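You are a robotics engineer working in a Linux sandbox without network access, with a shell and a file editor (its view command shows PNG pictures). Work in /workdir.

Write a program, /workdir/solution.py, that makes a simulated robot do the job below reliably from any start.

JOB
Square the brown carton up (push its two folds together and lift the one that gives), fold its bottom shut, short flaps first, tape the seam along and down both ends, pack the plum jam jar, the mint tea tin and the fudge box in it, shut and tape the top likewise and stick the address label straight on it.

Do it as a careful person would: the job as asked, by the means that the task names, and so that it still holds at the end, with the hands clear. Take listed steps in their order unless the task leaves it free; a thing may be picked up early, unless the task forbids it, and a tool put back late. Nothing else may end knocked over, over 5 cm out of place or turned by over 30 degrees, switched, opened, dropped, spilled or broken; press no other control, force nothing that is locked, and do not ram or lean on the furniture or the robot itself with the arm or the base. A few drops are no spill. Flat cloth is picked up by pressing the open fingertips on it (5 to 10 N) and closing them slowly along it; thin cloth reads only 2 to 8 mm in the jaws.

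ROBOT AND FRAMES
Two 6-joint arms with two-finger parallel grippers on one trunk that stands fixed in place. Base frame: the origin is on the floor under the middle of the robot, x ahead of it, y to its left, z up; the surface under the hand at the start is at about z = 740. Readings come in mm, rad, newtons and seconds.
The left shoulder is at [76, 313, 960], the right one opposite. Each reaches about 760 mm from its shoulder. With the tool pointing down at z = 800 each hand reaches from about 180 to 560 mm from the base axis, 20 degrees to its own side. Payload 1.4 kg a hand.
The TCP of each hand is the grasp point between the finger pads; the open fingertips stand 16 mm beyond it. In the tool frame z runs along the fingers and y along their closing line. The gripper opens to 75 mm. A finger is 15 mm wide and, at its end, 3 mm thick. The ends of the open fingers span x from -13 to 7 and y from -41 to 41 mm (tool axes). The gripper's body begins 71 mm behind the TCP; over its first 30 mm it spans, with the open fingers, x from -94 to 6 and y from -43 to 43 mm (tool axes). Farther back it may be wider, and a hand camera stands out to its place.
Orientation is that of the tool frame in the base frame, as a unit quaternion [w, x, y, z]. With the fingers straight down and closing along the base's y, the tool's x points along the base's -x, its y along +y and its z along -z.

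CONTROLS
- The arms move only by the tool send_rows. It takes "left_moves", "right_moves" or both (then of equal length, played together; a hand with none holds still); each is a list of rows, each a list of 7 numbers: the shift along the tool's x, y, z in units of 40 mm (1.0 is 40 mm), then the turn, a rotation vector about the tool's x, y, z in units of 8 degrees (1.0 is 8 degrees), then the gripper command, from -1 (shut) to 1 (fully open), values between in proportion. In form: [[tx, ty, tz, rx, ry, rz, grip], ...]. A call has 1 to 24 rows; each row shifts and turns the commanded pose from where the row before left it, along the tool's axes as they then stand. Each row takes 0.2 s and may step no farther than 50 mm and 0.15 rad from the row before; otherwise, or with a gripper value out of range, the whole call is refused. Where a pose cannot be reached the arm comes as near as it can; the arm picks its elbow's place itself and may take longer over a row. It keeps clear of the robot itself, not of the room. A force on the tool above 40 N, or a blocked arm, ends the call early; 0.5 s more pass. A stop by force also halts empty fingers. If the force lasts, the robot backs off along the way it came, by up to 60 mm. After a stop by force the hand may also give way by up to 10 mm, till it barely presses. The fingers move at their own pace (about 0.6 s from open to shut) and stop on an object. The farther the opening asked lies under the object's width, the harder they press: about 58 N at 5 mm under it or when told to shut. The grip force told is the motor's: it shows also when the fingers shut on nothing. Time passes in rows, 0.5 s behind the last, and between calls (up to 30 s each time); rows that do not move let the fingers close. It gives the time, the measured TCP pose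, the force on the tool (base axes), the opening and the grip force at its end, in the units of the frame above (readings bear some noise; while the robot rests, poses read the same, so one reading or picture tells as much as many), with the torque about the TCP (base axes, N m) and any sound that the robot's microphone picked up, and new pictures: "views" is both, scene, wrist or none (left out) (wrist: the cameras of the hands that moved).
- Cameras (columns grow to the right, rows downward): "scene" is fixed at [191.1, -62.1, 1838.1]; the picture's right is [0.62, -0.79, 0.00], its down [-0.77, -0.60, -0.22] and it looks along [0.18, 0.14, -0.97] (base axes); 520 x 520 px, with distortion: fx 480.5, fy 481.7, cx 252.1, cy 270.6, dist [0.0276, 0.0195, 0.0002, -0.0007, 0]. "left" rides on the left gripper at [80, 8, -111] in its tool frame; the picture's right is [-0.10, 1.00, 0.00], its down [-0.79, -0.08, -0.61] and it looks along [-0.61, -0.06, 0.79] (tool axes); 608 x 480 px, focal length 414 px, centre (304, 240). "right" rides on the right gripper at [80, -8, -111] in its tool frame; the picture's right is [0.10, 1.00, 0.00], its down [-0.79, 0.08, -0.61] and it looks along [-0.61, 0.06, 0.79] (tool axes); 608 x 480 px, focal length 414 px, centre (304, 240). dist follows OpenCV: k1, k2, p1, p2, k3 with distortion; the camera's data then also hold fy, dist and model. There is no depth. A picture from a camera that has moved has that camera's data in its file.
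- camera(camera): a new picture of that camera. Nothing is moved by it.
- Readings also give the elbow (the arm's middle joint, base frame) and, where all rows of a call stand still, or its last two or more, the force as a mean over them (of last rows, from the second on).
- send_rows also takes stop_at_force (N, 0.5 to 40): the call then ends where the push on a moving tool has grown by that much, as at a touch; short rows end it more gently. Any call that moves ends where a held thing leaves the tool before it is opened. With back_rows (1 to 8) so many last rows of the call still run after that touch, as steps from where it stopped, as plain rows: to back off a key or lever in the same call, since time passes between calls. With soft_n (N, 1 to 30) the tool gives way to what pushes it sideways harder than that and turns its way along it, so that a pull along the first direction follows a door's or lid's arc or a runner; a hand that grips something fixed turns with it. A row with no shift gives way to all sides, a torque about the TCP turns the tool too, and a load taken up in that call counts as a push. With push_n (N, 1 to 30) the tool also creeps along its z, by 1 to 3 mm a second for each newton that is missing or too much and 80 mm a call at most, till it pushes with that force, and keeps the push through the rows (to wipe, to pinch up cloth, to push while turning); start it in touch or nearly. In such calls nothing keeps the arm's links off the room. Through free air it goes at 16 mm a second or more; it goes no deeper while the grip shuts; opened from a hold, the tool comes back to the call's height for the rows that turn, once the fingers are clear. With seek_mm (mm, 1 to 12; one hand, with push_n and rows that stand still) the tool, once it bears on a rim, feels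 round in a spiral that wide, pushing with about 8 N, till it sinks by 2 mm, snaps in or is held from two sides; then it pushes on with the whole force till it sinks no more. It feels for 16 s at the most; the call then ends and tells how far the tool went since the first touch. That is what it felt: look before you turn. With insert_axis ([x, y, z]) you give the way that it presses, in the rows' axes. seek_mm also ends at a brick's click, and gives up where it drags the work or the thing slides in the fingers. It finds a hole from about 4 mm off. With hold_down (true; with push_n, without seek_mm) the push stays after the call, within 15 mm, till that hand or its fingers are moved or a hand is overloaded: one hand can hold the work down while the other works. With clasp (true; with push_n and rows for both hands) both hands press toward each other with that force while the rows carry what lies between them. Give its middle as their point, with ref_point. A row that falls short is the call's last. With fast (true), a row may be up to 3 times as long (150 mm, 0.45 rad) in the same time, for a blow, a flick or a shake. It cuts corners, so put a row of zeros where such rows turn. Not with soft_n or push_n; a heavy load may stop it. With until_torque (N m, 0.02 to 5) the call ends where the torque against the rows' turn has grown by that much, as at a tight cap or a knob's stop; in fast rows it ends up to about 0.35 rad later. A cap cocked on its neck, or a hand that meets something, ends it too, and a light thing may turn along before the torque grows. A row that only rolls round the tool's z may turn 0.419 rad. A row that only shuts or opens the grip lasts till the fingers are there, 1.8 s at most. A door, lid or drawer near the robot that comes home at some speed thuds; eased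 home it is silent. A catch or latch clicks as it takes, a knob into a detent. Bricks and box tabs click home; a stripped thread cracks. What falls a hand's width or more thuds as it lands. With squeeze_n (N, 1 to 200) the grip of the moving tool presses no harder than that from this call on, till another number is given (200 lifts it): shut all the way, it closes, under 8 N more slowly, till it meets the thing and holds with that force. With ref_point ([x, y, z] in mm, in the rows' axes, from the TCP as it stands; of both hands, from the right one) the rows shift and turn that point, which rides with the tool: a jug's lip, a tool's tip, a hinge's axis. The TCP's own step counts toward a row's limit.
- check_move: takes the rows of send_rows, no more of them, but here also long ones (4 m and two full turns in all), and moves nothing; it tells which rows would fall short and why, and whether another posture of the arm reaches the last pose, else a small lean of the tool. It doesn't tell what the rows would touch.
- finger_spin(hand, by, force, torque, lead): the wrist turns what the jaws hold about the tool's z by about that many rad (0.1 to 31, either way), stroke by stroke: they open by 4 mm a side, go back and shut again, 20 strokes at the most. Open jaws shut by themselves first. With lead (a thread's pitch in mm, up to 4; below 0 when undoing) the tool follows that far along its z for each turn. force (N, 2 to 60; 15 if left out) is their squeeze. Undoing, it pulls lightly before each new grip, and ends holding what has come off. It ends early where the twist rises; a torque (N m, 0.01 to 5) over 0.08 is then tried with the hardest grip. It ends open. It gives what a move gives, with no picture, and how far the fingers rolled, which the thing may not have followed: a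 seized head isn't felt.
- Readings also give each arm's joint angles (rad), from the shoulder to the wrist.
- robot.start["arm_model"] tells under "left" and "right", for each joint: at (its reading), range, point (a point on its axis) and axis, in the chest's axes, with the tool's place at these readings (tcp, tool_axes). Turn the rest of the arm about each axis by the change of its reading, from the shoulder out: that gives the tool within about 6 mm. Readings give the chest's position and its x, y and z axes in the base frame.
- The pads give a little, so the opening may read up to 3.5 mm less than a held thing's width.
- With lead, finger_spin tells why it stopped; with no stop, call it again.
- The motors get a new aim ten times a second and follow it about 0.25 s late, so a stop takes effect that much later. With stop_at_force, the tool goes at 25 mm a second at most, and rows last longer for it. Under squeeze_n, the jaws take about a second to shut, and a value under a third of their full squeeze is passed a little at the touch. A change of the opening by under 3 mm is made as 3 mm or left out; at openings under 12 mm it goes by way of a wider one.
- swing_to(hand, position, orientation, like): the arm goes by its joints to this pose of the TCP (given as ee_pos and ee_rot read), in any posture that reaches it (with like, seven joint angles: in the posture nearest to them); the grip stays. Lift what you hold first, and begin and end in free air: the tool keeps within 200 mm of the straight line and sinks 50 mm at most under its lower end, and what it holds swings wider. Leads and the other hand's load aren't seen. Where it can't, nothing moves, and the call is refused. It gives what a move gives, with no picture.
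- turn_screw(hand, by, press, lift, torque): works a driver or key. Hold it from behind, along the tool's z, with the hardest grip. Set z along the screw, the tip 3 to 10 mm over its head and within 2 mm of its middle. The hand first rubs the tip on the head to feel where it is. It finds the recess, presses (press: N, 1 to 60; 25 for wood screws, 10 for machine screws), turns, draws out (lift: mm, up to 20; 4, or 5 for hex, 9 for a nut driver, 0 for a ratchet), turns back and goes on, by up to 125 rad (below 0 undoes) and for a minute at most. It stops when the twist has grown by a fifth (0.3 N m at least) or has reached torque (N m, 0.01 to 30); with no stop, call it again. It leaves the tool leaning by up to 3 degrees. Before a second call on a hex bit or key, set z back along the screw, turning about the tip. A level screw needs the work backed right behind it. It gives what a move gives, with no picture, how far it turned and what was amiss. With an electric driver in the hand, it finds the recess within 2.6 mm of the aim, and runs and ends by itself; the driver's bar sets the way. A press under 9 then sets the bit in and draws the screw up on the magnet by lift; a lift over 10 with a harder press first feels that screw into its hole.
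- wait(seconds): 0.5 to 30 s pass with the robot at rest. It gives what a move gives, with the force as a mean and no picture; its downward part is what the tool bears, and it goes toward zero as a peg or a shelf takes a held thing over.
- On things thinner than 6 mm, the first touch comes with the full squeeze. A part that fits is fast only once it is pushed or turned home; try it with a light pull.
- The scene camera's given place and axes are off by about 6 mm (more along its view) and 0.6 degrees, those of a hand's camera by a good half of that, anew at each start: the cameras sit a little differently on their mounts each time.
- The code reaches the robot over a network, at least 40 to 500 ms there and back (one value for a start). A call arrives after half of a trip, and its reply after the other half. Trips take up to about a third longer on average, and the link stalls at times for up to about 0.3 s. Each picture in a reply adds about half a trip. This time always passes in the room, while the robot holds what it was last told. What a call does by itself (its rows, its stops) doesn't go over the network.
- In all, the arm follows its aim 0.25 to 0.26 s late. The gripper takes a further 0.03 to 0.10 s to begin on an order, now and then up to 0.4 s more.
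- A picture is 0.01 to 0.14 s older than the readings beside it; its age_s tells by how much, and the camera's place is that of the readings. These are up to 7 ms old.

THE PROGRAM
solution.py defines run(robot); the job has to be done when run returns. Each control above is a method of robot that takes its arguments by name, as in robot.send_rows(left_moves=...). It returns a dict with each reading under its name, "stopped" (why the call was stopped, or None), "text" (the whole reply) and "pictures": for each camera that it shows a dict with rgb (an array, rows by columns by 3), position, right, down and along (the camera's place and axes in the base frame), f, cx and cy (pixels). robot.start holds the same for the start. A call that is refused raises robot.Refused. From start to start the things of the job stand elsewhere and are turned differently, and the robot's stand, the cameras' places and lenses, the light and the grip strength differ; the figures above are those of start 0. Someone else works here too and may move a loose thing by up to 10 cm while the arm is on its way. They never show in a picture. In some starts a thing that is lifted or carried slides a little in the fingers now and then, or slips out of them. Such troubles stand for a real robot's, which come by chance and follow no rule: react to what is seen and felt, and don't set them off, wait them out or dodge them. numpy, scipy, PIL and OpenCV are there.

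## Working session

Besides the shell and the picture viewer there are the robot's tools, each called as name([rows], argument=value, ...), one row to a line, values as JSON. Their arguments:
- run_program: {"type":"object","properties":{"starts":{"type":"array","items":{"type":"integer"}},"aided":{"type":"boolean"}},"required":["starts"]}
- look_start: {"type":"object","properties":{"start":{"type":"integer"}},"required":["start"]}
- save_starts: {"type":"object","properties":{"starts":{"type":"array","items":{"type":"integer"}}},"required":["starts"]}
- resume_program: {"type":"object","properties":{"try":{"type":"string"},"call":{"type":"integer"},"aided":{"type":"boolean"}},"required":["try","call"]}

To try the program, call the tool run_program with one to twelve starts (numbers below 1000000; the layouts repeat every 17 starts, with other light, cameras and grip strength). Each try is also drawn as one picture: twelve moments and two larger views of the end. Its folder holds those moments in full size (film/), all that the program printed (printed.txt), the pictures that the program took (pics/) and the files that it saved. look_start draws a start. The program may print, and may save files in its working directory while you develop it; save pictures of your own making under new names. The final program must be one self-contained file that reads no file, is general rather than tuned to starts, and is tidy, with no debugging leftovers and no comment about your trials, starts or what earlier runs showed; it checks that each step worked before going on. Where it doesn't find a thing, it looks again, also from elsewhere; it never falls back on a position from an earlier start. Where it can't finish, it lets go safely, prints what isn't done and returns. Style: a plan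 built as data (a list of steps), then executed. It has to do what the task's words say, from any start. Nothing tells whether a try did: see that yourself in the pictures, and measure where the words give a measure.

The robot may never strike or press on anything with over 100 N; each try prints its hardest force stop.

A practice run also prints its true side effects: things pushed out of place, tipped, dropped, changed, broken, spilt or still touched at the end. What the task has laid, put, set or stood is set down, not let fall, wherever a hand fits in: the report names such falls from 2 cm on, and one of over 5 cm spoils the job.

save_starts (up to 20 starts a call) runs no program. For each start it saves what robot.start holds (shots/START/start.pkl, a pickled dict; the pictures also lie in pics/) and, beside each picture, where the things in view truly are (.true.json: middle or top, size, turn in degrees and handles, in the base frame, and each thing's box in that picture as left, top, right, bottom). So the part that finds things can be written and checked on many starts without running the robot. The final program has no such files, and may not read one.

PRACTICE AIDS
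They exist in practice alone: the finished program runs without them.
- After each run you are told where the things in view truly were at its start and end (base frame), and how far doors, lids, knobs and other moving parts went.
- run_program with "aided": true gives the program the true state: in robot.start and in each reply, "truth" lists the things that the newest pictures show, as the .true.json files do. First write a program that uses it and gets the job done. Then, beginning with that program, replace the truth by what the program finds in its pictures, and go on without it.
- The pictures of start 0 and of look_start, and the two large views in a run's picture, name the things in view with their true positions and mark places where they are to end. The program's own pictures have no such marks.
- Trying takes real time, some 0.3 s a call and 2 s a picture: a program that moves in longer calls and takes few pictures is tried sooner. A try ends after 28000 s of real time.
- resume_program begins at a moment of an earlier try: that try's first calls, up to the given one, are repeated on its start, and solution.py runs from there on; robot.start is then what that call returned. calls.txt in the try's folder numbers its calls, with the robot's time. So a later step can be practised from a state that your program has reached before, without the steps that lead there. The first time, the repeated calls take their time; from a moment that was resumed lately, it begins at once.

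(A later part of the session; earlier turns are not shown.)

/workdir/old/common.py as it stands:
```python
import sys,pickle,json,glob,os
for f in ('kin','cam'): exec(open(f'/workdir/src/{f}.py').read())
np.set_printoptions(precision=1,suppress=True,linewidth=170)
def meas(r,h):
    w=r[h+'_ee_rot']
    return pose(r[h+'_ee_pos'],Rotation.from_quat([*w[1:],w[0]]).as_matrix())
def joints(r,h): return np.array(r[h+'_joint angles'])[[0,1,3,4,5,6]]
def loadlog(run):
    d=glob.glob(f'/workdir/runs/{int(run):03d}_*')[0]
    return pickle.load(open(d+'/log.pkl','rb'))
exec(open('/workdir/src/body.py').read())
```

```bash
cd /workdir && cat src/job.py
```

```text
# ---------------------------------------------------------------- the job

class Job(Body):
    """The robot, and what it has seen of the things and done with them."""

    def __init__(self, robot):
        super().__init__(robot)
        self.places, self.kinds, self.dropped, self.taping_places = {}, dict(KINDS), set(), {}
        self.goods = {goods.name: goods for goods in goods_to_pack()}
        self.points = self.carton = self.seen = self.seen_at = self.gun_home = self.label = self.trouble = self.left = None
        self.gun_in_hand, self.strip_laid = GUN_AS_TAKEN, False

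    def level(self, name, place):
        """The height that a thing stands at: the tray's floor or the table."""
        if name in self.goods and "tray" in self.places:
            return TABLE + 4 * np.all(abs(apply(inv(self.frame("tray")), vec(*place[:2], 0))[:2]) < (95, 80))
        return TABLE

    def frame(self, name):
        return flat(*self.places[name], self.level(name, self.places[name])) @ self.kinds[name].rest

    def put(self, name, place):
        self.places[name] = place
        F = self.frame(name)
        if name == "table":
            self.table = np.float32(apply(F, TABLE_OUTLINE)[:, :2])
        else:
            self.things[name] = [Balls(placed(lying_gun(place), GUN_BALLS))] if name == "gun" else KINDS[name].shapes(F)
        if name == "feeder":
            self.things["label"] = [Box(F @ pose(LABEL_OUTLINE.mean(0)), (*LABEL, 8))]

    def lose(self, arm):
        """What has slipped from a hand is taken to lie under it till it is seen."""
        if arm.holds in self.goods or arm.holds == "gun":
            self.dropped.add(arm.holds)
            self.put(arm.holds, vec(*arm.tip[:2], self.places[arm.holds][2]))
        arm.unload()

    def aside(self):
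        """How the places of work shift and turn where the table does not reach across the robot's middle."""
        shifts = np.outer(np.arange(0, 201, 10), (-0.2, -1, -0.13))
        return shifts[np.argmax(np.minimum(self.on_table(shifts + (470, 20, 0)), 140))]

    def expect(self, carton):
        self.carton, self.things["carton"] = carton, carton.shapes()

    def back_off(self, hand):
        """Withdraw a hand from whatever it has come near to."""
        arm = self.arms[hand]
        if not arm.holds and self.room(hand, arm.q, arm.width) < 15:
            ways = unit(np.array([Z, -arm.pose[:3, 2], Z - arm.pose[:3, 2]]))
            q = ik(hand, shifted(arm.pose, ways[:, None] * vec(15, 30, 45)[:, None]))
            room = self.room(hand, q, arm.width).sum(1) - 999 * (margin(q).min(1) < 0)
            self.move(step=10, **{hand: shifted(arm.pose, 45 * ways[room.argmax()])})


def places_near(job, wish, *ranges):
    return nearest(grid(*ranges).T, wish, (1, 1, 2.5)) + job.aside()


def plan_squaring(job, place, drifts=((10, 5, 0), (2, 14, -2))):
    """All that is done to the lying carton; it creeps a little meanwhile."""
    if job.carton.shear < LOOSE:
        plan_loosening(job, lying(place, 2))
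    plan_pushing(job, lying(place + (6, 0, 0), 12))
    for drift in drifts:
        plan_setting(job, lying(place + drift, 50))
    plan_standing_up(job, lying(place + (4, 8, -5), 92), (place[0], 50, -10) + job.aside())


def lies_well(job):
    return can(plan_squaring, job, job.carton.base(), [(6, 6, 0), (0, 6, -1)])


def spare(job, plan, *args):
    """How much reach and room a plan has to spare; 0 is plenty."""
    job.worth = 0
    return job.worth if can(plan, job, *args) else -np.inf


def lying_places(job):
    places = places_near(job, (440, 45, -12), range(365, 501, 15), range(-40, 185, 11), range(-36, 21, 8))
    return (place for place in places if can(job.need_room, lying(place, 2).shapes() + lying(place, FULLY_BENT).shapes(), 4))


def draw_carton_near(job):
    def plan(place):
        plan_slide(job, job.carton, place)
        plan_squaring(job, place)

    here = spare(job, plan_squaring, job.carton.base())
    if here < -7:
        place = job.best_place(lying_places(job), plan, 16)
        if spare(job, plan_squaring, place) > here + 1.5:
            slide(job, place)


def make_loose(job):
    if job.carton.shear < LOOSE:
        loosen(job)


def make_square(job):
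    """A half open carton that has crept out of its place is first drawn back by its flap."""
    def plan(place):
        plan_setting(job, lying(place, shear))
        plan_standing_up(job, lying(place, 92), (place[0], 50, -10) + job.aside())
        return plan_swinging(job, job.carton, lying_pose(place, shear), 0)

    shear = job.carton.shear
    if not can(plan_setting, job, job.carton):
        place = job.best_place(lying_places(job), plan, 6)
        carry_by_flap(job, *plan(place), lying(place, shear))
        see_carton(job)
    set_square(job)


def shut(place, below):
    return Carton(upright(place, below), 90, [48, 90, 48, 90] + [90 * below] * 4)


def taping_places(job, below):
    """Where the carton is best taped, standing on its open flaps or on its bottom; a good place has good ones round it."""
    if below not in job.taping_places:
        axes = range(395, 546, 15), range(-30, 96, 25), range(-32, 1, 6)
        places = grid(*axes).T + job.aside()
        worths = np.maximum([spare(job, plan_gun_run, shut(place, below)) for place in places], -5)
        around = uniform_filter(worths.reshape([len(axis) for axis in axes]), 3, mode="nearest").ravel() - worths
        hopes = worths + around / 2 - norm((places - job.aside() - (470, 20, -15)) / (400, 150, 25))
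        first = np.argsort(-hopes)[:16]
        worths = around[first] / 2 + [spare(job, plan_taping, shut(place, below)) for place in places[first]]
        job.taping_places[below] = places[first[np.argsort(-worths)]][:np.isfinite(worths).sum()]
    return job.taping_places[below]


def stand_carton_up(job):
    places = [*taping_places(job, False)[:6], *places_near(job, (430, 40, -10), range(390, 481, 30), range(10, 101, 30), (-20, 0, 20))]
    place = job.best_place(places, lambda place: plan_standing_up(job, job.carton, place), 3)
    carry_by_flap(job, *plan_standing_up(job, job.carton, place), Carton(upright(place), job.carton.shear))


def bring_to_gun(job):
    places, here = taping_places(job, job.carton.taped), spare(job, plan_taping, job.carton)
    if here < -2 and len(places) and spare(job, plan_taping, shut(places[0], job.carton.taped)) > here + 1:
        shift_carton(job, places, CARTON_WEIGHT + sum(goods.weight for goods in job.goods.values() if goods.packed))


def packing_places(job):
    def plan(job, place):
        carton = Carton(upright(place, True), 90, [0] * 4 + [90] * 4)
        job.need_room(carton.shapes(), 15)
        for goods in job.goods.values():
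            job.best_of(lambda hand, grasp: plan_put_in(job, hand, goods, carton, grasp), itertools.product(HANDS, goods.grasps), 1)

    places = [*taping_places(job, True)[:6], *places_near(job, (450, 30, -15), range(410, 491, 20), (10, 30, 50), (-20, -10))]
    return list(itertools.islice((place for place in places if can(plan, job, place)), 8))


def make_way(job):
    if job.carton.flaps[[0, 2]].max() > 4.5:
        spread_long_flaps(job)


def fold_short_flap(job, k):
    if not can(fold_flap, job, k):
        see_carton(job)
        spread_long_flaps(job)
        see_carton(job)
        fold_flap(job, k)


def fold_second_long_flap(job):
    k, held = sorted((0, 2), key=lambda k: job.carton.flaps[k])
    if can(plan_long_flap, job, job.carton, held, [k]):
        fold_long_flap(job, held, [k])
    else:
        fold_flap(job, k)


def tape(job):
    """After a pass that fails the gun is laid down, to be grasped anew."""
    job.strip_laid = False
    try:
        if not job.holder("gun"):
            take_gun(job)
        tape_seam(job)
    except Failed:
        if job.holder("gun"):
            attempt(job, "lay the tape gun down", put_gun_down)
        raise


def stick_label(job):
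    if not job.holder("label"):
        peel_label(job)
    lay_label(job)
    press_label(job)


def clear_hands(job):
    for hand in HANDS * 3:
        if not can(job.park, hand):
            can(job.back_off, hand)


Step = collections.namedtuple("Step", "what do look done", defaults=(None, None))
TRIES = 7


def closing(end):
    """The steps that shut and tape the end of the carton that is up."""
    return [
        Step(f"fold the {end}'s near short flap", lambda job: fold_short_flap(job, 3), see_carton, lambda job: job.carton.flaps[3] > 35),
        Step(f"crease the {end}'s near short flap", lambda job: crease_flap(job, 3), see_carton, lambda job: job.carton.flaps[3] > 72),
        Step(f"fold the {end}'s far short flap", lambda job: fold_short_flap(job, 1), see_carton, lambda job: job.carton.flaps[1] > 35),
        Step(f"fold the {end}'s first long flap", lambda job: fold_long_flap(job, 1, (0, 2)), see_carton,
             lambda job: job.carton.flaps[[0, 2]].max() > 35 and job.carton.flaps[1] > 72),
        Step(f"fold the {end}'s second long flap", fold_second_long_flap, see_carton, lambda job: job.carton.flaps[[0, 2]].min() > 35),
        Step(f"bring the {end} within the tape gun's reach", bring_to_gun, see_carton, lambda job: can(plan_taping, job, job.carton)),
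        Step(f"tape the {end}", tape, see_tape, lambda job: job.strip_laid),
        Step("lay the tape gun down", put_gun_down, None, lambda job: not job.holder("gun")),
    ]


PLAN = [
    Step("look round", survey),
    Step("find the things", find_things),
    Step("draw the flat carton within reach", draw_carton_near, see_carton, lies_well),
    Step("lift the fold that gives", make_loose, see_carton, lambda job: job.carton.shear > 35 or job.carton.shear >= LOOSE and lies_well(job)),
    Step("push the folds together", push_folds, see_carton, lambda job: job.carton.shear > 35),
    Step("set the carton square", make_square, see_carton, lambda job: job.carton.shear > 76),
    Step("stand the carton bottom up", stand_carton_up, see_carton, lambda job: job.carton.T[2, 2] > 0.9),
    *closing("bottom"),
    Step("turn the carton on its end", lambda job: turn_on_end(job, packing_places(job)), see_carton,
         lambda job: job.carton.T[2, 2] < 0.5 or job.carton.taped),
    Step("turn the carton open end up", lambda job: turn_open_end_up(job, packing_places(job)), see_carton, lambda job: job.carton.taped),
    Step("spread flaps that lean in", make_way, see_carton, lambda job: True),
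    *[Step(f"pack the {name}", lambda job, name=name: pack(job, name), see_carton, lambda job, name=name: job.goods[name].packed)
      for name in (FUDGE, JAR, TIN)],
    *closing("top"),
    Step("put the tape gun back", put_gun_back, lambda job: find(job, "gun"), gun_is_home),
    Step("stick the label on", stick_label),
    Step("take the hands away", clear_hands, see_carton),
]


def attempt(job, what, action):
    """Gives what went wrong, if anything did."""
    try:
        action(job)
    except (Failed, job.robot.Refused) as error:
        print(f"trouble as I {what}: {error}")
        for hand in HANDS:
            with contextlib.suppress(Failed, job.robot.Refused):
                job.back_off(hand)
        return str(error)
    return None


def works(job, step):
    """Try a step and look at the outcome; one with no check has worked when nothing went wrong in it."""
    job.trouble = attempt(job, step.what, step.do)
    if step.look and all(attempt(job, "look at the work", step.look) for _ in range(2)):
        raise Failed("I cannot see how the work stands")
    return step.done(job) if step.done else not job.trouble


def carry_out(job, steps):
    """Do each step till it is seen to have worked; where a failure has undone the steps before, go back to them."""
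    n, failures = 0, collections.Counter()
    while n < len(steps):
        job.left = steps[n:]
        if works(job, steps[n]):
            n += 1
            continue
        failures[n] += 1
        if failures[n] == TRIES:
            raise Failed(job.trouble or "it did not work")
        while n and steps[n - 1].done and not steps[n - 1].done(job):
            n -= 1


def leave_off(job):
    """Set down what the hands hold and take them away."""
    for hand in HANDS:
        held = job.arms[hand].holds
        if held in job.goods:
            attempt(job, "set the goods back", lambda job: set_back(job, hand, job.goods[held]))
        elif held:
            attempt(job, f"put the {held} down", put_gun_down if held == "gun" else lay_label)
    if job.gun_home is not None and not job.holder("gun") and not gun_is_home(job):
        attempt(job, "put the tape gun back", put_gun_back)
    attempt(job, "take the hands away", clear_hands)


def run(robot):
    job = Job(robot)
    try:
        carry_out(job, PLAN)
        print("The carton is packed, taped and labelled.")
    except Failed as error:
        leave_off(job)
        print(f"I could not {job.left[0].what}: {error}. Not done: {'; '.join(step.what for step in job.left)}.")
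```

```bash
cd /workdir && cat src/arm.py src/survey.py
```

```text
# ---------------------------------------------------------------- moving the arms

FRICTION_LAG = np.radians([0.25, 0.55, 0.54, 0.45, 0.42, 0.32])
ROWS_PER_CALL = 24
CAMERA_PLACE = vec(80, 0, -111)
SIGHT_ANGLE = 21.0
PARKED = vec(-0.52, -0.6, 2.0, 1.15, 0.87, -1.5)


class Arm:
    """One arm. Its aim and pose are true ones; its command is in terms of the motors' readings."""

    def __init__(self, hand, reply):
        self.hand = hand
        self.offset = np.zeros(6)
        self.mount = np.eye(4)
        self.trim = np.zeros(6)
        self.opening = OPEN
        self.unload()
        self.read(reply)
        self.halt()

    def unload(self):
        self.holds, self.load, self.weight = None, NOTHING, (0.0, np.zeros(3))

    def read(self, reply):
        self.reading = np.array(reply[self.hand + "_joint angles"])[[0, 1, 3, 4, 5, 6]]
        self.width = reply[self.hand + "_grip_width"]

    def halt(self):
        """After a stop the command is about where the arm stands."""
        self.command, self.aim, self.unsure = fk(self.hand, self.reading), self.pose, True
        self.heading = np.zeros(6)

    def recalibrate(self, offset, mount, shift):
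        aim, command = ik(self.hand, self.aim) - self.offset, ik(self.hand, self.command)
        self.offset, self.mount, BASE_SHIFT[self.hand] = offset, mount, shift
        self.aim, self.command = fk(self.hand, aim + offset), fk(self.hand, command)

    @property
    def q(self):
        return self.reading + self.offset

    @property
    def pose(self):
        return fk(self.hand, self.q)

    @property
    def tip(self):
        return apply(self.pose, TIP)

    def balls(self):
        return body(self.hand, self.q, self.width, self.load)

    def effort(self, point=TIP):
        """The force that the arm exerts at a point of the tool, from how far it trails its aim."""
        arms = np.array([torques(self.hand, self.q, f, apply(self.pose, point)) for f in np.eye(3)]).T
        weight = 1 / (STIFFNESS * FRICTION_LAG)
        lag = ik(self.hand, self.aim) - self.q
        return np.linalg.lstsq(arms * weight[:, None], lag * STIFFNESS * weight, rcond=None)[0]

    def weigh(self):
        weight, middle = self.weight
        self.weight = weight + np.clip(self.effort(middle)[2], -weight / 2, weight / 2), middle

    def learn(self, share):
        """In free air, take a share of what the joints fall short into the coming commands."""
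        short = ik(self.hand, self.aim) - self.q
        if np.abs(short).max() < 0.06:
            self.trim = np.clip(self.trim + share * short, -0.06, 0.06)

    def rows(self, aims, openings):
        """The rows that lead through the aims, leaning against the joints' friction."""
        rows, self.trail = [], []
        for T, self.opening in zip(aims, openings):
            q = ik(self.hand, T)
            self.heading = np.clip(self.heading + (q - ik(self.hand, self.aim)) / 0.0015, -1, 1)
            sag = torques(self.hand, q, self.weight[0] * Z, apply(T, self.weight[1])) / STIFFNESS
            order = q - self.offset + self.heading * FRICTION_LAG + self.trim + sag
            command = fk(self.hand, np.clip(order, LOW + 0.01, HIGH - 0.01))
            command = blend(self.command, command, 1 / max(*(gap(self.command, command) / vec(49, 8.5)), 1))
            D = inv(self.command) @ command
            rows.append([*(D[:3, 3] / 40).tolist(), *(rotvec(D[:3, :3]) / 8).tolist(), 2 * self.opening / OPEN - 1])
            self.command, self.aim = command, T
            self.trail.append((command, T))
        return rows

    def fall_short(self, row):
        """A row that is out of reach is the last one played."""
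        (self.command, self.aim), self.unsure = self.trail[row - 1], True


class Body:
    """Both arms, the cameras, and what is known to stand in the way."""

    def __init__(self, robot):
        self.robot = robot
        self.arms = {h: Arm(h, robot.start) for h in HANDS}
        self.things = {"table": [TABLETOP]}
        self.rng = np.random.default_rng(0)
        self.worth, self.moves, self.sounds = 0.0, 0, []
        self.tints, self.scene_error = {}, np.eye(4)

    def call(self, name, **args):
        reply = getattr(self.robot, name)(**args)
        self.moves += name != "camera"
        self.sounds += re.findall(r"\w+", reply.get("heard") or "")
        if "left_joint angles" in reply:
            for arm in self.arms.values():
                arm.read(reply)
        return reply

    def shapes(self, but=()):
        return TRUNK + [s for name, parts in self.things.items() if name not in but for s in parts]

    def move(self, step=25.0, turn=6.0, hold=0, opening=None, ramp=False, squeeze=None, **paths):
        """Lead one hand or both straight through their poses; with ramp the opening changes in step with them."""
        paths = {h: np.reshape(p, (-1, 4, 4)) for h, p in paths.items()}
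        aims = {h: [self.arms[h].aim] for h in paths}
        for k in range(len(next(iter(paths.values())))):
            n = int(max(np.max(gap(aims[h][-1], paths[h][k]) / vec(step, turn)) for h in paths) - 1e-3) + 1
            for h in paths:
                aims[h] += [blend(aims[h][-1], paths[h][k], i / n) for i in range(1, n + 1)]
        openings = {}
        for h in paths:
            shares = np.minimum(np.arange(1, len(aims[h]) + hold) / (len(aims[h]) - 1 if ramp else 1), 1)
            openings[h] = self.arms[h].opening + shares * (0 if opening is None else opening - self.arms[h].opening)
            aims[h] = aims[h][1:] + aims[h][-1:] * hold
            if margin(ik(h, np.array(aims[h]))).min() < -0.1:
                raise Failed(f"the {h} arm cannot reach")
        extra = {"squeeze_n": squeeze} if squeeze else {}
        done = 0
        while done < len(aims[h]):
            rows = {h + "_moves": self.arms[h].rows(aims[h][done:done + ROWS_PER_CALL], openings[h][done:].tolist()) for h in paths}
            reply, played = self.call("send_rows", **rows, **extra), ROWS_PER_CALL
            short = re.search(r"out of reach.*row (\d+)", reply["text"])
            if short and not reply["stopped"]:
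                for h in paths:
                    self.arms[h].fall_short(int(short[1]))
                if any(np.max(gap(self.arms[h].aim, aims[h][-1])) > 1 for h in paths):
                    raise Astray("the arm fell short of its way")
            if reply["stopped"]:
                for h in paths:
                    self.arms[h].halt()
                slipped = re.search(r"row (\d+).*left the tool", reply["stopped"])
                if not slipped:
                    raise Failed(reply["stopped"])
                for arm in (self.arms[h] for h in paths if self.arms[h].holds):
                    what = arm.holds
                    self.lose(arm)
                    raise Failed(f"the {what} slipped out of the fingers")
                played = int(slipped[1])
            done += played

    def grasp(self, hand, narrowest, widest, what, away, squeeze=200):
        """Shut the hand on a thing of a known width; having missed it, open and go away."""
        arm, opening = self.arms[hand], self.arms[hand].opening
        if not (can(self.grip, hand, 0, squeeze) and narrowest < arm.width < widest):
            self.release(hand, opening, away)
            raise Failed(f"the fingers missed the {what}")
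        arm.holds = what
        self.things.pop(what, None)

    def holder(self, what):
        return next((hand for hand in HANDS if self.arms[hand].holds == what), None)

    def grip(self, hand, opening, squeeze=200):
        arm, before = self.arms[hand], np.inf
        self.move(opening=opening, squeeze=squeeze, hold=1, **{hand: arm.aim})
        while squeeze < 200 and arm.width < before - 1:
            before = arm.width
            self.call("wait", seconds=0.5)
        return arm.width

    def release(self, hand, opening, *away):
        """Open the hand and withdraw it. Opening under load shifts the command, so it is set anew afterwards."""
        arm = self.arms[hand]
        arm.unload()
        self.move(hold=1, **{hand: arm.aim})
        self.grip(hand, opening)
        self.move(step=20, **{hand: away})
        self.swing(hand, ik(hand, arm.aim))

    def ease(self, **goals):
        """In free air, go in stages, each of which makes up for what the one before fell short."""
        starts = {h: self.arms[h].aim for h in goals}
        for share in (0.45, 0.75, 1):
            self.move(step=10, hold=1, **{h: blend(starts[h], T, share) for h, T in goals.items()})
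            for h in goals:
                self.arms[h].learn(0.7)

    def swing(self, hand, q):
        """Go by the joints, which also makes the command exactly known."""
        arm = self.arms[hand]
        order = np.clip(q - arm.offset, LOW + 0.05, HIGH - 0.05)
        T = fk(hand, order)
        self.call("swing_to", hand=hand, position=(T[:3, 3] - BASE_SHIFT[hand]).tolist(),
                  like=np.insert(order, 2, 0).tolist(),
                  orientation=np.roll(Rotation.from_matrix(T[:3, :3]).as_quat(), 1).tolist())
        arm.command, arm.aim, arm.unsure = T, fk(hand, order + arm.offset), False

    def room(self, hand, q, opening, but=(), touching=(), holding=(), load=None, other=None, near=(), avoid=()):
        """The clearance of postures from the things, the other arm and the shapes to avoid.

        The fingers may be holding some things, and their tips touching some things and the shapes in near.
        """
        balls = body(hand, q, opening, self.arms[hand].load if load is None else load)
        shapes = [*self.shapes((*but, *touching, *holding)), *avoid]
        arms = [] if "arm" in but else [Balls(bulky(self.arms[OTHER[hand]].balls() if other is None else other))]
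        lean = balls[..., N_TIP:, :].copy()
        lean[..., :N_FINGER - N_TIP, 3] -= 9
        return np.min([clearance(balls, shapes), clearance(bulky(balls), arms), self.own_room(hand, q, opening),
                       clearance(lean, [*near, *(s for n in touching for s in self.things[n])]),
                       clearance(balls[..., N_FINGER:, :], [s for n in holding for s in self.things[n]])], 0)

    def own_room(self, hand, q, opening):
        """The robot keeps off its chest by its own readings, and with a margin."""
        return clearance(body(hand, q - self.arms[hand].offset, opening) - np.r_[BASE_SHIFT[hand], 0], [CHEST], 60) - 10

    def travel(self, hand, T, opening=None, but=()):
        """Go to a pose by a free way, and by another from wherever the arm has strayed to."""
        for _ in range(2):
            with contextlib.suppress(Astray):
                return self.follow(hand, T, opening, but)
        return self.follow(hand, T, opening, but)

    def follow(self, hand, T, opening, but):
        """Go slowly where the way is narrow; the fingers move once they are clear."""
        def room(q):
            return np.min([self.room(hand, q, w, but) for w in {arm.width, arm.width if opening is None else opening}], 0)

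        arm = self.arms[hand]
        path = find_path(ik(hand, arm.aim), ik(hand, T), lambda q: room(q) - 18, self.rng)
        q = np.vstack([between(a, b, 0.015)[1:] for a, b in zip(path, path[1:])])
        poses, rooms, kept = fk(hand, q), room(q), [0]
        for k in range(1, len(q) - 1):
            if np.max(gap(poses[kept[-1]], poses[k + 1]) / vec(6, 1)) > np.clip(rooms[k] / 5, 2.5, 6.5):
                kept.append(k)
        cramped = 0 if opening in (None, arm.opening) else np.argmax(rooms[kept] > 15)
        if cramped:
            self.move(step=42, turn=7, **{hand: poses[kept[1:cramped + 1]]})
        self.move(step=42, turn=7, hold=1, opening=opening, **{hand: [*poses[kept[cramped + 1:]], T]})
        if np.abs(arm.q - ik(hand, T)).max() > 0.15:
            arm.halt()
            raise Astray("the arm has strayed from its way")
        if not arm.unsure:
            arm.learn(0.6)
        elif self.room(hand, arm.q, arm.width) > 15:
            self.swing(hand, ik(hand, T))

    def look(self, camera):
        """A picture of a hand's camera or of the scene's, placed where the camera truly is."""
        view = View(self.call("camera", camera=camera)["pictures"][camera])
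        view.tint = self.tints.get(camera)
        if camera in HANDS:
            arm = self.arms[camera]
            view.hand, view.reading = camera, arm.reading
            view.held = inv(shifted(fk(camera, arm.reading), -BASE_SHIFT[camera])) @ view.T
            view.T = arm.pose @ view.held @ arm.mount
            view.mask_jaws(arm.width)
        else:
            view.T = self.scene_error @ view.T
            view.mask_points(apply(CHEST.T, LATTICE * CHEST.half))
        for hand in set(HANDS) - {camera}:
            view.mask_balls(body(hand, self.arms[hand].q, self.arms[hand].width))
        return view

    def choose(self, hand, paths, opening, cost=0.0, want=15.0, also=(), avoid=(), others=(), push=None, **how):
        """Of the paths (options by poses) the one that the arm does with most to spare, and its worth.

        The worth is 0 less the cost where there is plenty of reach and room, and under -5 where either is lacking.
        For each pose, also may list shapes that only the fingertips are to touch, avoid those that nothing is to,
        and others where the other arm is then.
        The aims that make the hand push with a force have to keep off the robot itself, too.
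        """
        q = ik(hand, paths)
        reach = margin(q - self.arms[hand].offset).min(-1)
        hope = np.minimum(reach, 0.3) / 0.3 - 1 - cost - 10 * (reach < 0.09)
        order, best = np.argsort(-hope), (None, -5.01)
        for part in np.array_split(order, len(order) // 250 + 1):
            worth = hope[part]
            for k in np.argsort(np.arange(q.shape[1])[::-1] % 3, kind="stable"):
                part, worth = part[worth > best[1]], worth[worth > best[1]]
                if len(part):
                    then = {name: values[k] for name, values in dict(near=also, avoid=avoid, other=others).items() if values}
                    room = self.room(hand, q[part, k], opening, **how, **then)
                    worth = np.minimum(worth, hope[part] + 2 * np.minimum(room, want) / want - 2 - 5 * (room < 0))
            if len(part) and push is not None:
                aims = ik(hand, loaded(hand, paths[part], push))
                worth -= 6 * ((self.own_room(hand, aims, opening) < 0) | (margin(aims) < 0)).any(1)
            if len(part):
                best = max(best, (part[worth.argmax()], worth.max()), key=lambda option: option[1])
        return best

    def best(self, hand, paths, *args, **how):
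        k, worth = self.choose(hand, paths, *args, **how) if len(paths) else (None, -9)
        if worth < -5:
            raise Failed(f"no room or reach for the {hand} hand")
        self.worth += worth
        return paths[k]

    def best_of(self, plan, options, enough=None):
        """Of the plans that can be made for the options (or of the first so many), the one with most to spare."""
        before, rated = self.worth, []
        for option in options:
            self.worth = before
            with contextlib.suppress(Failed):
                made = plan(*option)
                rated.append((self.worth, made))
            if len(rated) == enough:
                break
        if not rated:
            raise Failed("no room or reach for the hands")
        self.worth, made = max(rated, key=lambda option: option[0])
        return made

    def best_place(self, places, plan, enough=12):
        return self.best_of(lambda *place: (plan(vec(*place)), vec(*place)), places, enough)[1]

    def feel_down(self, **poses):
        """Set the fingertips down from above their poses; gives the poses at the height where they landed."""
        self.ease(**{h: shifted(T, 8 * Z) for h, T in poses.items()})
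        self.move(step=4, hold=1, **{h: [T, loaded(h, shifted(T, -2 * Z), -2.5 * Z, TOE)] for h, T in poses.items()})
        return {h: shifted(T, Z * (apply(self.arms[h].pose, TOE) - apply(T, TOE))) for h, T in poses.items()}

    def look_at(self, hand, target, distance, yaw=None, dip=55.0, roll=0.0, but=()):
        """A picture of the target from about that far, looking along yaw and down by dip."""
        opening = self.arms[hand].opening if self.arms[hand].holds else OPEN
        if yaw is None:
            yaw = bearing(target - arm_base(hand))
        far, turn, tilt, twist = grid((0.85, 1, 1.2), range(-60, 61, 15), range(-24, 25, 12), range(-60, 61, 30))
        R = down(yaw + turn, 90 - dip - tilt, roll + twist) @ ry(SIGHT_ANGLE)
        sight = down(yaw + turn, 90 - dip - tilt)[:, :, 2]
        eye = target - sight * (distance * far)[:, None]
        poses = pose(eye - R @ CAMERA_PLACE, R)
        line = np.linspace(eye, target, 8, axis=1)[:, :-1]
        hidden = clearance(np.insert(line, 3, 50, -1), [Balls(self.arms[OTHER[hand]].balls())]) < 0
        cost = np.abs(turn) / 90 + np.abs(tilt) / 50 + np.abs(twist) / 100 + 2 * np.abs(far - 1) + 2 * hidden
        T, = self.best(hand, poses[:, None], opening, cost, want=35, but=but)
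        self.travel(hand, T, opening, but)
        return self.look(hand)

    def park(self, hand):
        """Take a hand out of the way, to where its camera still sees the work."""
        if np.abs(self.arms[hand].q - PARKED).max() > 0.06 or self.arms[hand].opening:
            self.travel(hand, fk(hand, PARKED), 0)

    def reach(self, poses, opening):
        """Bring both hands to their poses, first the one whose way is free."""
        openings = opening if isinstance(opening, dict) else dict.fromkeys(poses, opening)
        try:
            for hand, T in poses.items():
                self.travel(hand, T, openings[hand])
        except Blocked:
            self.park(list(poses)[-1])
            for hand, T in poses.items():
                self.travel(hand, T, openings[hand])

    def need_room(self, boxes, spare, weight=1.0):
        points = np.vstack([apply(b.T, LATTICE * b.half) for b in boxes])
        room = clearance(np.c_[points, np.zeros(len(points))], self.shapes(("table", "carton")))
        if room < spare:
            raise Failed("no room for the carton")
        self.worth += weight * (min(room, 40) / 40 - 1)

    def on_table(self, points):
        """How far inside the table's edge the points lie."""
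        return np.array([cv2.pointPolygonTest(self.table, (p[0], p[1]), True) for p in points])

    def need_table(self, *points):
        if self.on_table(points).min() < 12:
            raise Failed("too near the table's edge")

# ---------------------------------------------------------------- first look round

UNEXPLORED = [standing(flat(500, 0), (2000, 2000, 85)), standing(flat(800, 0), (420, 900, 275)),
              standing(flat(440, -650, -45), (290, 560, 275))]
SURVEY_AHEAD = [  # hand, target, distance, yaw, dip, roll
    ("left", (510, 370, 770), 380, 10, 55, 0),
    ("left", (520, 330, 770), 380, 40, 50, -60),
    ("left", (690, 100, 820), 430, -15, 25, 45),
    ("left", (700, 0, 850), 400, -45, 25, -50),
    ("left", (700, 0, 830), 480, -10, 40, 0),
    ("left", (430, 50, 745), 430, -40, 55, 0),
    ("left", (450, 50, 745), 400, -80, 50, 30),
    ("left", (520, -150, 780), 450, -35, 35, -60),
    ("left", (700, -50, 850), 480, -30, 10, 70),
    ("left", (540, 330, 770), 360, -20, 50, 50),
    ("right", (420, -480, 760), 400, -25, 55, 0),
    ("right", (480, -330, 780), 370, -30, 50, 50),
    ("right", (500, -290, 790), 350, 20, 55, -50),
    ("right", (690, -100, 820), 430, 15, 25, -45),
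    ("right", (700, 0, 850), 400, 45, 25, 50),
    ("right", (700, 0, 830), 480, 10, 40, 0),
    ("right", (430, 0, 745), 430, 40, 55, 0),
    ("right", (450, 0, 745), 400, 80, 50, -30),
    ("right", (700, 50, 850), 480, 30, 10, -70),
    ("right", (470, -400, 770), 380, 0, 45, 0),
]
SURVEY_ASIDE = [
    ("left", (570, -120, 770), 380, -40, 55, 0),
    ("left", (560, -150, 770), 360, -20, 50, 50),
    ("left", (540, -180, 770), 380, -70, 45, -60),
    ("left", (450, -520, 820), 560, -70, 20, 0),
    ("left", (430, -500, 820), 560, -95, 25, 50),
    ("left", (480, -450, 820), 560, -55, 12, -60),
    ("left", (450, -330, 780), 480, -55, 35, -60),
    ("left", (400, -400, 800), 520, -80, 30, 70),
    ("left", (300, -200, 745), 430, -90, 50, 30),
    ("left", (430, -130, 745), 430, -50, 55, 0),
    ("right", (570, -120, 770), 380, 20, 55, 0),
    ("right", (560, -150, 770), 400, 50, 45, -50),
    ("right", (560, -220, 770), 400, -10, 40, 50),
    ("right", (270, -230, 745), 370, 100, 65, 0),
    ("right", (420, -480, 760), 400, -25, 55, 0),
    ("right", (410, -615, 850), 420, -80, 30, 50),
    ("right", (450, -560, 850), 400, -45, 30, 0),
    ("right", (400, -600, 850), 380, -10, 35, -50),
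    ("right", (130, -620, 780), 360, -70, 55, -40),
    ("right", (-30, -600, 770), 380, -110, 60, 0),
    ("right", (30, -620, 770), 380, -90, 50, 50),
]


def table_is_ahead(job):
    """Whether the table goes on to the left of the robot's middle; if not, the robot stands at its corner."""
    view = job.look("scene")
    view.tint = table_tint([view])
    return colour_share([view], GREEN, grid(range(320, 700, 8), range(130, 450, 8), (TABLE,)).T[None]).mean() > 0.05


def survey(job):
    job.things["unexplored"] = UNEXPLORED
    for hand in HANDS:
        job.swing(hand, job.arms[hand].q)
    job.views = []
    for hand, target, *how in SURVEY_AHEAD if table_is_ahead(job) else SURVEY_ASIDE:
        with contextlib.suppress(Blocked):
            job.views.append(job.look_at(hand, vec(*target), *how))
    for hand in HANDS:
        job.travel(hand, fk(hand, PARKED))
    job.views += [job.look(hand) for hand in HANDS]
    job.points = calibrate(job.views, job.arms)
    job.views.append(job.look("scene"))
    for camera in (*HANDS, "scene"):
        views = [v for v in job.views if (v.hand or "scene") == camera]
        job.tints[camera] = table_tint(views)
        for view in views:
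            view.tint = job.tints[camera]
```

```bash
cd /workdir && cat src/find.py src/see.py; cat tools/corner.py tools/top.py
```

```text
# ---------------------------------------------------------------- finding things on the table

# Colours are told against the table's: log(red / green), log(blue / green), log(green).
GREEN, BROWN, PINK, ORANGE = (0, 0, 0), (0.41, -0.15, -0.1), (0.42, 0.02, -0.3), (0.54, -0.5, -0.2)
YELLOW, GOLD, MINT, BLUE = (0.32, -0.58, 0.1), (0.4, -0.62, -0.15), (-0.18, -0.07, -0.45), (-0.17, 0.49, -0.4)
WHITE, SLATE, PLUM, CREAM = (0.18, 0.15, 0.35), (0.15, 0.18, -0.75), (0.8, 0.14, -1.25), (0.21, 0.1, 0.4)
COLOUR_SPREAD = np.float32([0.08, 0.1, 0.33])
CELL = 4.0


def tints(rgb):
    light = np.log(cv2.GaussianBlur(rgb, (3, 3), 0).astype(np.float32) + 4)
    return np.dstack([light[..., 0] - light[..., 1], light[..., 2] - light[..., 1], light[..., 1]])


def table_tint(views):
    """The greenest of the common colours in one camera's pictures, whatever its cast."""
    pixels = np.vstack([tints(v.rgb)[::4, ::4][v.mask[::4, ::4] > 0] for v in views])
    pixels = pixels[pixels[:, 2] > np.percentile(pixels[:, 2], 90) - 1]
    tint = np.median(pixels[np.argsort(pixels @ (1, 0.4, 0))[:len(pixels) // 8]], 0)
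    for _ in range(6):
        tint = np.median(pixels[norm((pixels - tint) / COLOUR_SPREAD) < 1.2], 0)
    return tint


def likeness(view, colour):
    """How like the colour each pixel is; strong colours differ most from one camera to the next."""
    off = (tints(view.rgb) - view.tint - np.float32(colour)) / np.maximum(COLOUR_SPREAD, 0.27 * np.abs(np.float32(colour)) * np.float32([0.7, 1, 1]))
    return np.exp(-0.5 * np.sum(off * off, -1))


def colour_share(views, colour, points):
    """How well the colour fits at a grid of points, trusting steep looks most."""
    total, weights = 0, 0.03
    for view in views:
        rays = unit(points - view.T[:3, 3])
        weight = view.sample(points, view.mask.astype(np.float32)) * rays[..., 2] ** 2 * (rays @ view.T[:3, 2] > 0.5)
        total, weights = total + weight * view.sample(points, likeness(view, colour)), weights + weight
    return np.float32(total / weights)


class Kind:
    """How a thing looks: level patches of colour with their weights; and in its frame, which lies as rest says, its edges and bulk."""

    def __init__(self, yaws, patches, edges, solids=(), shape=Box, rest=np.eye(4)):
        self.yaws, self.patches, self.edges = yaws, patches, np.vstack(edges)
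        self.solids, self.shape, self.rest = solids, shape, rest

    def shapes(self, F):
        return [self.shape(F @ T, size) for T, size in self.solids]

    def outline(self, eyes):
        drums = [(size[0] / 2, T[2, 3] - size[2] / 2, T[2, 3] + size[2] / 2) for T, size in self.solids if self.shape is Cylinder]
        return np.vstack([self.edges, *(sides(*drum, eyes) for drum in drums)])

    def fallen(self, patches):
        """The same round thing on its side, its lid ahead."""
        rest = pose((-self.edges[..., 2].max() / 2, 0, self.edges[..., 0].max()), ry(90))
        return Kind(range(-180, 180, 10), patches, [self.edges], self.solids, self.shape, rest)

    def search(self, views, centre, reach):
        """The place within reach of the centre where the colours fit best, and how well."""
        size = int(max(norm(polygon[:, :2]).max() for _, polygon, _ in self.patches) / CELL) + 2
        axis = CELL * np.arange(-size - int(reach / CELL), size + int(reach / CELL) + 1)
        ground = np.stack(np.broadcast_arrays(centre[0] + axis[:, None], centre[1] + axis, TABLE), -1)
        layers = {(colour, polygon[0, 2]) for colour, polygon, _ in self.patches}
        shares = {(colour, z): colour_share(views, colour, ground + z * Z) for colour, z in layers}
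        found = []
        for yaw in self.yaws:
            score = 0
            for colour, polygon, weight in self.patches:
                corners = (polygon @ rz(yaw).T)[:, 1::-1] / CELL + size
                kernel = cv2.fillPoly(np.zeros((2 * size + 1,) * 2, np.float32), [(corners * 16).astype(np.int32)], 1, shift=4)
                score = score + cv2.filter2D(shares[colour, polygon[0, 2]], -1, weight * kernel / kernel.sum())[size:-size, size:-size]
            i, j = np.unravel_index(score.argmax(), score.shape)
            found.append((vec(*ground[i + size, j + size, :2], yaw), score[i, j]))
        return max(found, key=lambda option: option[1])

    def refine(self, views, place, level=TABLE, spread=7.0):
        """The place near the given one where the edges fit best, and how well."""
        def frames(x):
            return flat(*x.T) @ self.rest

        start = vec(*place, level)
        edges = self.outline(apply(inv(frames(start)), [v.T[:3, 3] for v in views[-2:]]))
        turn = 0.6 * spread if len(self.yaws) > 1 else 1e-3
        x, score = fit_outline(views, lambda x: carried(frames(x), edges), start, (spread, spread, turn, 1.5),
                               lambda x: self.shapes(frames(x)), rounds=10, tries=120)
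        return x[:3], score


def blot(colour, polygon, rim=1.5):
    """A patch of a colour that does not go on round it."""
    middle = polygon.mean(0)
    return [(colour, polygon, 1 + 1 / (rim**2 - 1)), (colour, middle + rim * (polygon - middle), -1 - 1 / (rim**2 - 1))]


def cuboid(a, b, low, high, centre=(0, 0, 0)):
    foot, top = rectangle(a, b, low) + centre, rectangle(a, b, high) + centre
    return np.vstack([loop(foot), loop(top), np.stack([foot, top], 1)])


def round_kind(colour, rims, drums):
    """A thing with a lid of that colour, from its rims (radius, height), the top one first, and its drums (radius, low, high)."""
    return Kind((0,), blot(colour, circle(*rims[0]) + 3 * Z, 1.7), [loop(circle(*rim)) for rim in rims],
                [(pose((low + high) / 2 * Z), (2 * radius, 2 * radius, high - low)) for radius, low, high in drums], Cylinder)


TABLE_OUTLINE = np.array([(-400, 210, 0), (-170, 610, 0), (425, 610, 0), (425, -610, 0), (-400, -610, 0)], float)
LEAFLET_FACE = pose(132 * Z, ry(27))
HANDLE, HUB, TAPE_ROLL = rectangle(128, 23, 42) + 5 * X, circle(37.6, 54) + ROLL, circle(54.5, 54, 26) + ROLL
LABEL_OUTLINE = rectangle(*LABEL, 75) + LABEL[0] / 2 * X
FLAT_CARTON = rectangle(2 * FLAP_END, LONG + SHORT + 2 * BOARD, 10) - SHORT / 2 * Y
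KINDS = {
    "table": Kind(range(-60, 31, 3), [(GREEN, TABLE_OUTLINE, 5), (GREEN, TABLE_OUTLINE * vec(1.2, 1.15, 1), -4)], [loop(TABLE_OUTLINE)[[0, 1, 4]]]),
    "leaflet": Kind(range(-90, 90), [], [loop(apply(LEAFLET_FACE @ turned(ry(90)), rectangle(297, 420)))],
                    [(LEAFLET_FACE @ pose(42 * X), (80, 420, 297))]),
    "tray": Kind(range(-90, 90, 6), blot(PINK, rectangle(200, 170, 8), 1.3), [loop(rectangle(198, 168, 12))],
                 [(pose(6 * Z), (200, 170, 12))]),
    "feeder": Kind(range(-75, 46, 5), blot(WHITE, LABEL_OUTLINE, 1.35) + [(SLATE, rectangle(120, 120, 75) + 84 * X, 1)],
                   [loop(LABEL_OUTLINE)], [(pose((83, 0, 37)), (118, 120, 74))]),
    "gun": Kind(range(-90, 135, 5), [(BLUE, HANDLE, 0.6), (BLUE, HUB, 0.6), (BLUE, TAPE_ROLL, -0.3), (ORANGE, TAPE_ROLL, 0.4)],
                [loop(HANDLE), loop(HUB), loop(TAPE_ROLL), loop(circle(12, 54, 10) + ROLLER)]),
    "carton": Kind(range(-75, 46, 3), blot(BROWN, FLAT_CARTON, 1.25), [loop(FLAT_CARTON)]),
    FUDGE: Kind(range(-90, 90, 6), blot(YELLOW, rectangle(100, 45, 43)), [cuboid(100, 45, 0, 40)], [(pose(20 * Z), (100, 45, 40))]),
    JAR: round_kind(GOLD, ((24.5, 68), (24.5, 57), (27, 1)), ((27, 0, 50), (24.5, 56, 68))),
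    TIN: round_kind(MINT, ((25.5, 70), (25.5, 57), (25.5, 53), (25.5, 0)), ((25.5, 0, 70),)),
}
JAR_BODY = rectangle(54, 46, 42) - 6 * X
FALLEN = {JAR: KINDS[JAR].fallen([(PLUM, JAR_BODY, 2), (CREAM, JAR_BODY, 0.6), (GOLD, rectangle(12, 42, 42) + 28 * X, 0.4)]),
          TIN: KINDS[TIN].fallen(blot(MINT, rectangle(70, 46, 42)))}


def leaflet_place(points, views):
    """The leaflet's stand is the one slanting plane on which many of the pictures' shared points lie."""
    points = points[(points[:, 2] > TABLE + 85) & (points[:, 2] < TABLE + 270) & (norm(points[:, :2]) < 1100)]
    yaws = np.arange(-80.0, 41)
    local = np.einsum("nj,kji->kni", points - (TABLE + LEAFLET_FACE[2, 3]) * Z, rz(yaws) @ LEAFLET_FACE[:3, :3])
    counts = np.array([np.histogram(depths, np.arange(200, 1100, 6))[0] for depths in local[..., 0]])
    if counts.max() < 15:
        raise Failed("the leaflet is not in sight")
    k, n = np.unravel_index(counts.argmax(), counts.shape)
    depth = 203 + 6 * n
    across = np.percentile(local[k, abs(local[k, :, 0] - depth) < 7, 1], (2, 98)).mean()
    return KINDS["leaflet"].refine(views, vec(*(rz(yaws[k]) @ vec(depth / cos(27), across, 0))[:2], yaws[k]), spread=12)[0]

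# ---------------------------------------------------------------- looking for things

SURE = {"tray": 0.17, "feeder": 0.6, "gun": 0.38, "carton": 0.48, FUDGE: 0.27, JAR: 0.33, TIN: 0.3}  # least fit of the colours
CLEAR = 0.21  # least fit of the edges
MOVED = 140.0
TABLE_SPOTS = [(-230, -400), (-280, 40), (-100, 330), (-120, -250), (-300, -300), (-80, -500), (-50, 100), (80, 400), (-230, 270)]


def locate(job, name, views, centre, reach):
    """Note the thing's place if the pictures show it; a round one that was dropped may lie on its side."""
    options = []
    for kind, turn in [(KINDS[name], 0)] + [(FALLEN[name], turn) for turn in (0, 180) if name in job.dropped and name in FALLEN]:
        place, fit = kind.search(views, centre, reach)
        if fit > SURE[name]:
            place, score = kind.refine([v for v in views if v.hand], place + (0, 0, turn), job.level(name, place))
            options += [(score, kind, place)] * bool(score > CLEAR or name == "carton")
    if options:
        _, job.kinds[name], place = max(options, key=lambda option: option[0])
        job.put(name, place)
    return bool(options)


def look_for(job, name):
    """Go over the table with the hands' cameras till the thing shows."""
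    views = [job.look("scene")]
    for spot in apply(job.frame("table"), np.c_[TABLE_SPOTS, np.zeros(len(TABLE_SPOTS))]):
        hand = HANDS[int(spot[1] < 0)]
        with contextlib.suppress(Failed):
            job.park(OTHER[hand])
            views.append(job.look_at(hand, spot, 370, dip=65))
            if locate(job, name, views, job.places["table"], 620):
                return
    raise Failed(f"the {name} is not to be found")


def find(job, name):
    """Look afresh at a thing, from two sides."""
    hand = HANDS[int(job.places[name][1] < 0)]
    job.park(OTHER[hand])
    low, high = KINDS[name].edges.min((0, 1)), KINDS[name].edges.max((0, 1))
    target = apply(job.frame(name), (low + high) / 2)
    yaw, size = bearing(target - arm_base(hand)), norm(high - low)
    views = [job.look_at(hand, target - size / 8 * rz(yaw + turn) @ X, 270 + size / 3, yaw + turn, 62) for turn in (-30, 30)]
    if not locate(job, name, views + [job.look("scene")], job.places[name], MOVED):
        look_for(job, name)


def approach(job, hand, name, opening, plan):
    """Go to the start of the planned way to a thing; gives the way once the thing is seen to be where it leads."""
    path = plan()
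    for _ in range(3):
        job.travel(hand, path[0], opening)
        before = job.frame(name)
        if not see_near(job, hand, name):
            find(job, name)
        elif gap(before, job.frame(name))[0] < 8:
            return job.frame(name) @ inv(before) @ path
        path = plan()
    raise Failed(f"the {name} does not stay in its place")


def see_near(job, hand, name):
    place, score = job.kinds[name].refine([job.look(hand)], job.places[name], job.level(name, job.places[name]), 3)
    if score > 0.25:
        job.put(name, place)
    return score > 0.25


def scene_error(job, view):
    """How the scene's camera truly sits, from the things that the hands' cameras have placed."""
    edges = np.vstack([apply(job.frame(name), KINDS[name].edges) for name in job.places])

    def error(x):
        return pose(view.T[:3, 3] + x[..., :3], from_rotvec(x[..., 3:])) @ pose(-view.T[:3, 3])

    covers = job.shapes(("table", "label", "gun"))
    return error(fit_outline([view], lambda x: carried(inv(error(x)), edges), np.zeros(6), vec(5, 5, 7, 0.6, 0.6, 0.6), lambda x: covers, 20)[0])


def find_things(job):
    hands = [v for v in job.views if v.hand]
    job.put("table", KINDS["table"].refine(hands, KINDS["table"].search(job.views, (550, -150), 400)[0])[0])
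    job.put("leaflet", leaflet_place(job.points, hands))
    names = ("tray", "feeder", "gun", "carton", FUDGE, JAR, TIN)
    for name in [n for n in names if not locate(job, n, job.views, job.places["table"], 620)]:
        look_for(job, name)
    del job.things["unexplored"]
    job.scene_error = scene_error(job, job.views.pop())
    job.seen = lying(job.places["carton"], 2)
    job.expect(job.seen)
    see_carton(job)
exec(open('/workdir/tools/mont.py').read().split("if __name__")[0])
def corner(s,tray=True):
    run={11:'96_130',13:'96_132'}[s]; job=offline(run,'1')
    t={x['name']:x for e in loadlog(run) for x in e['r'].get('truth',[])}; tp=true_places(t); tp['carton']=true_base(t)
    job.things.pop('unexplored',None); job.put('table',{11:vec(350,-490,-46),13:vec(312,-466,-48)}[s])
    e=t['carton leaflet']; job.put('leaflet',vec(*e['centre'][:2],e['yaw']+90)); job.put('tray',tp['tray'])
    for n,p in tp.items(): job.put(n,p)
    job.expect(lying(tp['carton'],2)); job.seen=job.carton
    if not tray:
        for n in ('tray',JAR,TIN,FUDGE): del job.things[n]
    return job
def fits(job,c,spare=5):
    return can(job.need_room,c.shapes(),spare)
def show(name,R,xs,ys):
    print(name,' y:',*ys)
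    for x in xs:
        row=[]
        for y in ys:
            o=[(w,yaw) for (a,b,yaw),w in R.items() if (a,b)==(x,y)]; g=[yaw for w,yaw in o if w>-99]
            row.append('-' if not o else 'x' if not g else '%d..%d(%.0f)'%(min(g),max(g),max(o)[0]))
        if set(row)!={'-'}: print(' ',x,*row,flush=True)
def tray_to(job,place):
    D=flat(*place)@inv(flat(*job.places['tray']))
    for n in ('tray',JAR,TIN,FUDGE):
        F=D@flat(*job.places[n]); job.put(n,vec(*F[:2,3],bearing(F[:,0])))
    return job
def top(job,extra=(),S=0.62):
    im=np.full((760,760,3),255,np.uint8)
    def px(p): p=np.asarray(p,float); return np.int32(np.c_[250-p[:,1]*S,560-p[:,0]*S])
    for v in range(-1000,1001,100):
        for a in ([(v,-1000),(v,1000)],[(-1000,v),(1000,v)]): cv2.polylines(im,[px(a)],False,(225,225,225) if v else (170,170,170))
    cv2.polylines(im,[px(job.table)],True,(0,140,0),2)
    def box(b,c):
        cv2.polylines(im,[cv2.convexHull(px(apply(b.T,grid((-1,1),(-1,1),(-1,1)).T*b.half)))],True,c,1)
    for b in TRUNK:
        if hasattr(b,'half'): box(b,(0,0,0))
    for n,L in list(job.things.items())+[('x',extra)]:
        for b in L:
            if n=='table': continue
            if hasattr(b,'half'): box(b,(0,0,255) if n=='x' else (30,90,160) if n=='carton' else (200,0,0))
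            elif hasattr(b,'balls'):
                for q in b.balls: cv2.circle(im,tuple(int(k) for k in px([q[:2]])[0]),int(q[3]*S),(200,0,0))
    for h in HANDS: cv2.circle(im,tuple(int(k) for k in px([arm_base(h)[:2]])[0]),6,(0,0,0),-1)
    return im
```

```bash
cd /workdir && echo "LAST=2" > exp/s2.py && tools/b exp/s2.py && cat tools/common.py | head -70
```

```text
import sys,pickle,json,glob,os,time
_src=''.join(open('/workdir/'+f).read() for f in open('/workdir/src/ORDER').read().split())
exec(_src)
np.set_printoptions(precision=1,suppress=True,linewidth=170)
def meas(r,h):
    w=r[h+'_ee_rot']
    return pose(r[h+'_ee_pos'],Rotation.from_quat([*w[1:],w[0]]).as_matrix())
def joints(r,h): return np.array(r[h+'_joint angles'])[[0,1,3,4,5,6]]
def rundir(run):
    run=str(run); n,_,s=run.partition('_')
    return glob.glob(f'/workdir/runs/{int(n):03d}_'+(f'start{s}' if s else '*'))[0]
def loadlog(run): return pickle.load(open(rundir(run)+'/log.pkl','rb'))
def _cls(n): return globals()[n]
class _U(pickle.Unpickler):
    def persistent_load(s,p): return _cls
def load_state(run,name):
    d=_U(open(rundir(run)+f'/state_{name}.pkl','rb')).load()[1]
    BASE_SHIFT.update(d.get('_base',{h:np.zeros(3) for h in HANDS})); return d
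def load(f): return _U(open(f,'rb')).load()
TRUTH=pickle.load(open('/workdir/tools/truth.pkl','rb'))
def offline(run,name):
    job=Job.__new__(Job); job.__dict__.update(dict(kinds=dict(KINDS),dropped=set()),**load_state(run,name)); job.worth=0; job.kinds=dict(KINDS)
    for g in goods_to_pack(): job.goods[g.name].way=g.way; job.goods[g.name].nudge=0
    return job
def pic_view(job,path):
    from PIL import Image
    j=json.load(open(path[:-4]+'.json')); j['rgb']=np.array(Image.open(path).convert('RGB')); v=View(j); h=path[:-4].split('_')[-1]; v.tint=job.tints[h]
    if h=='scene': return v
    r=pickle.load(open('/workdir/shots/0/start.pkl','rb')); a=job.arms[h]; v.hand=h; v.held=inv(meas(r,h))@View(r['pictures'][h]).T
    v.reading=ik(h,shifted(v.T@inv(v.held),BASE_SHIFT[h])); v.T=fk(h,v.reading+a.offset)@v.held@a.mount; v.mask_jaws(OPEN)
    return v
def draw(im,v,segs,col=(255,0,0),S=1):
    for a,b in np.reshape(segs,(-1,2,3)):
        P=np.linspace(a,b,6); ok=apply(inv(v.T),P)[:,2]>20
        if ok.sum()>1: cv2.polylines(im,[(((v.project(P[ok])+.5)*S-.5)*16).astype(np.int32)],False,col,1,cv2.LINE_AA,4)
    return im
def box_edges(b):
    c=apply(b.T,grid((-1,1),(-1,1),(-1,1)).T*b.half)
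    return np.array([(c[i],c[j]) for i in range(8) for j in range(i) if bin(i^j).count('1')==1])
def true_base(t):
    """place (x,y,yaw) of the flat carton's lower wall"""
    W={'brown carton':(0,0),'brown carton back wall':(0,-150),'brown carton left wall':(0,35),'brown carton right wall':(0,-185)}
    yaw=t['brown carton inside']['yaw']+90; n=[k for k in W if k in t][0]
    return vec(*(np.array(t[n]['centre'][:2])-rz(yaw)[:2,:2]@W[n]),yaw)
def survey85(s):
    d=load_state(f'85_{s}','survey')
    for v in d['views']+[d['scene']]:
        if v.hand and not hasattr(v,'held'): v.held=inv(fk(v.hand,v.reading))@v.told
        v.mask=np.ones(v.rgb.shape[:2],np.uint8)
        if v.hand: v.mask_jaws(v.opening); v.mask_balls(v.covers[0].balls)
        else: v.mask_points(apply(CHEST.T,LATTICE*CHEST.half)); v.mask_balls(np.vstack(d['parked']))
    for h in ('left','right',None):
        W=[v for v in d['views']+[d['scene']] if v.hand==h]; t=table_tint(W)
        for v in W: v.tint=t
    return d
def true_places(t):
    P={n:vec(*t[n]['centre'][:2],t[n]['yaw']) for n in ('fudge box','plum jam jar','mint tea tin')}
    P['tray']=vec(*t['gift tray']['centre'][:2],t['gift tray']['yaw']); P['carton']=true_base(t)
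    e=t['address label']; P['feeder']=vec(*apply(flat(*e['centre'][:2],e['yaw']+90),-57*X)[:2],e['yaw']+90)
    e=t['blue tape gun']; P['gun']=vec(*e['handles'][0][:2],e['yaw'])
    return P
def job85(s):
    f=f'/tmp/job85_{s}.pkl'; d=survey85(s); job=Job.__new__(Job); job.__dict__.update(d); job.worth=0; job.kinds=dict(KINDS); job.dropped=set(); job.places={}; job.taping_places={}; job.goods={g.name:g for g in goods_to_pack()}; job.gun_in_hand=inv(TAPING_GRASP)
    if not os.path.exists(f):
        V=d['views']; pickle.dump(dict(table=KINDS['table'].refine(V,KINDS['table'].search(V+[d['scene']],(550,-150),400)[0])[0],leaflet=leaflet_place(d['points'],V)),open(f,'wb'))
    P=pickle.load(open(f,'rb')); P.update(true_places(d['t0'])); job.put('tray',P['tray'])
    for n,p in P.items(): job.put(n,p)
    del job.things['unexplored']; job.expect(lying(P['carton'],2)); return job
def why(job,f,*a):
    job.worth=0
```

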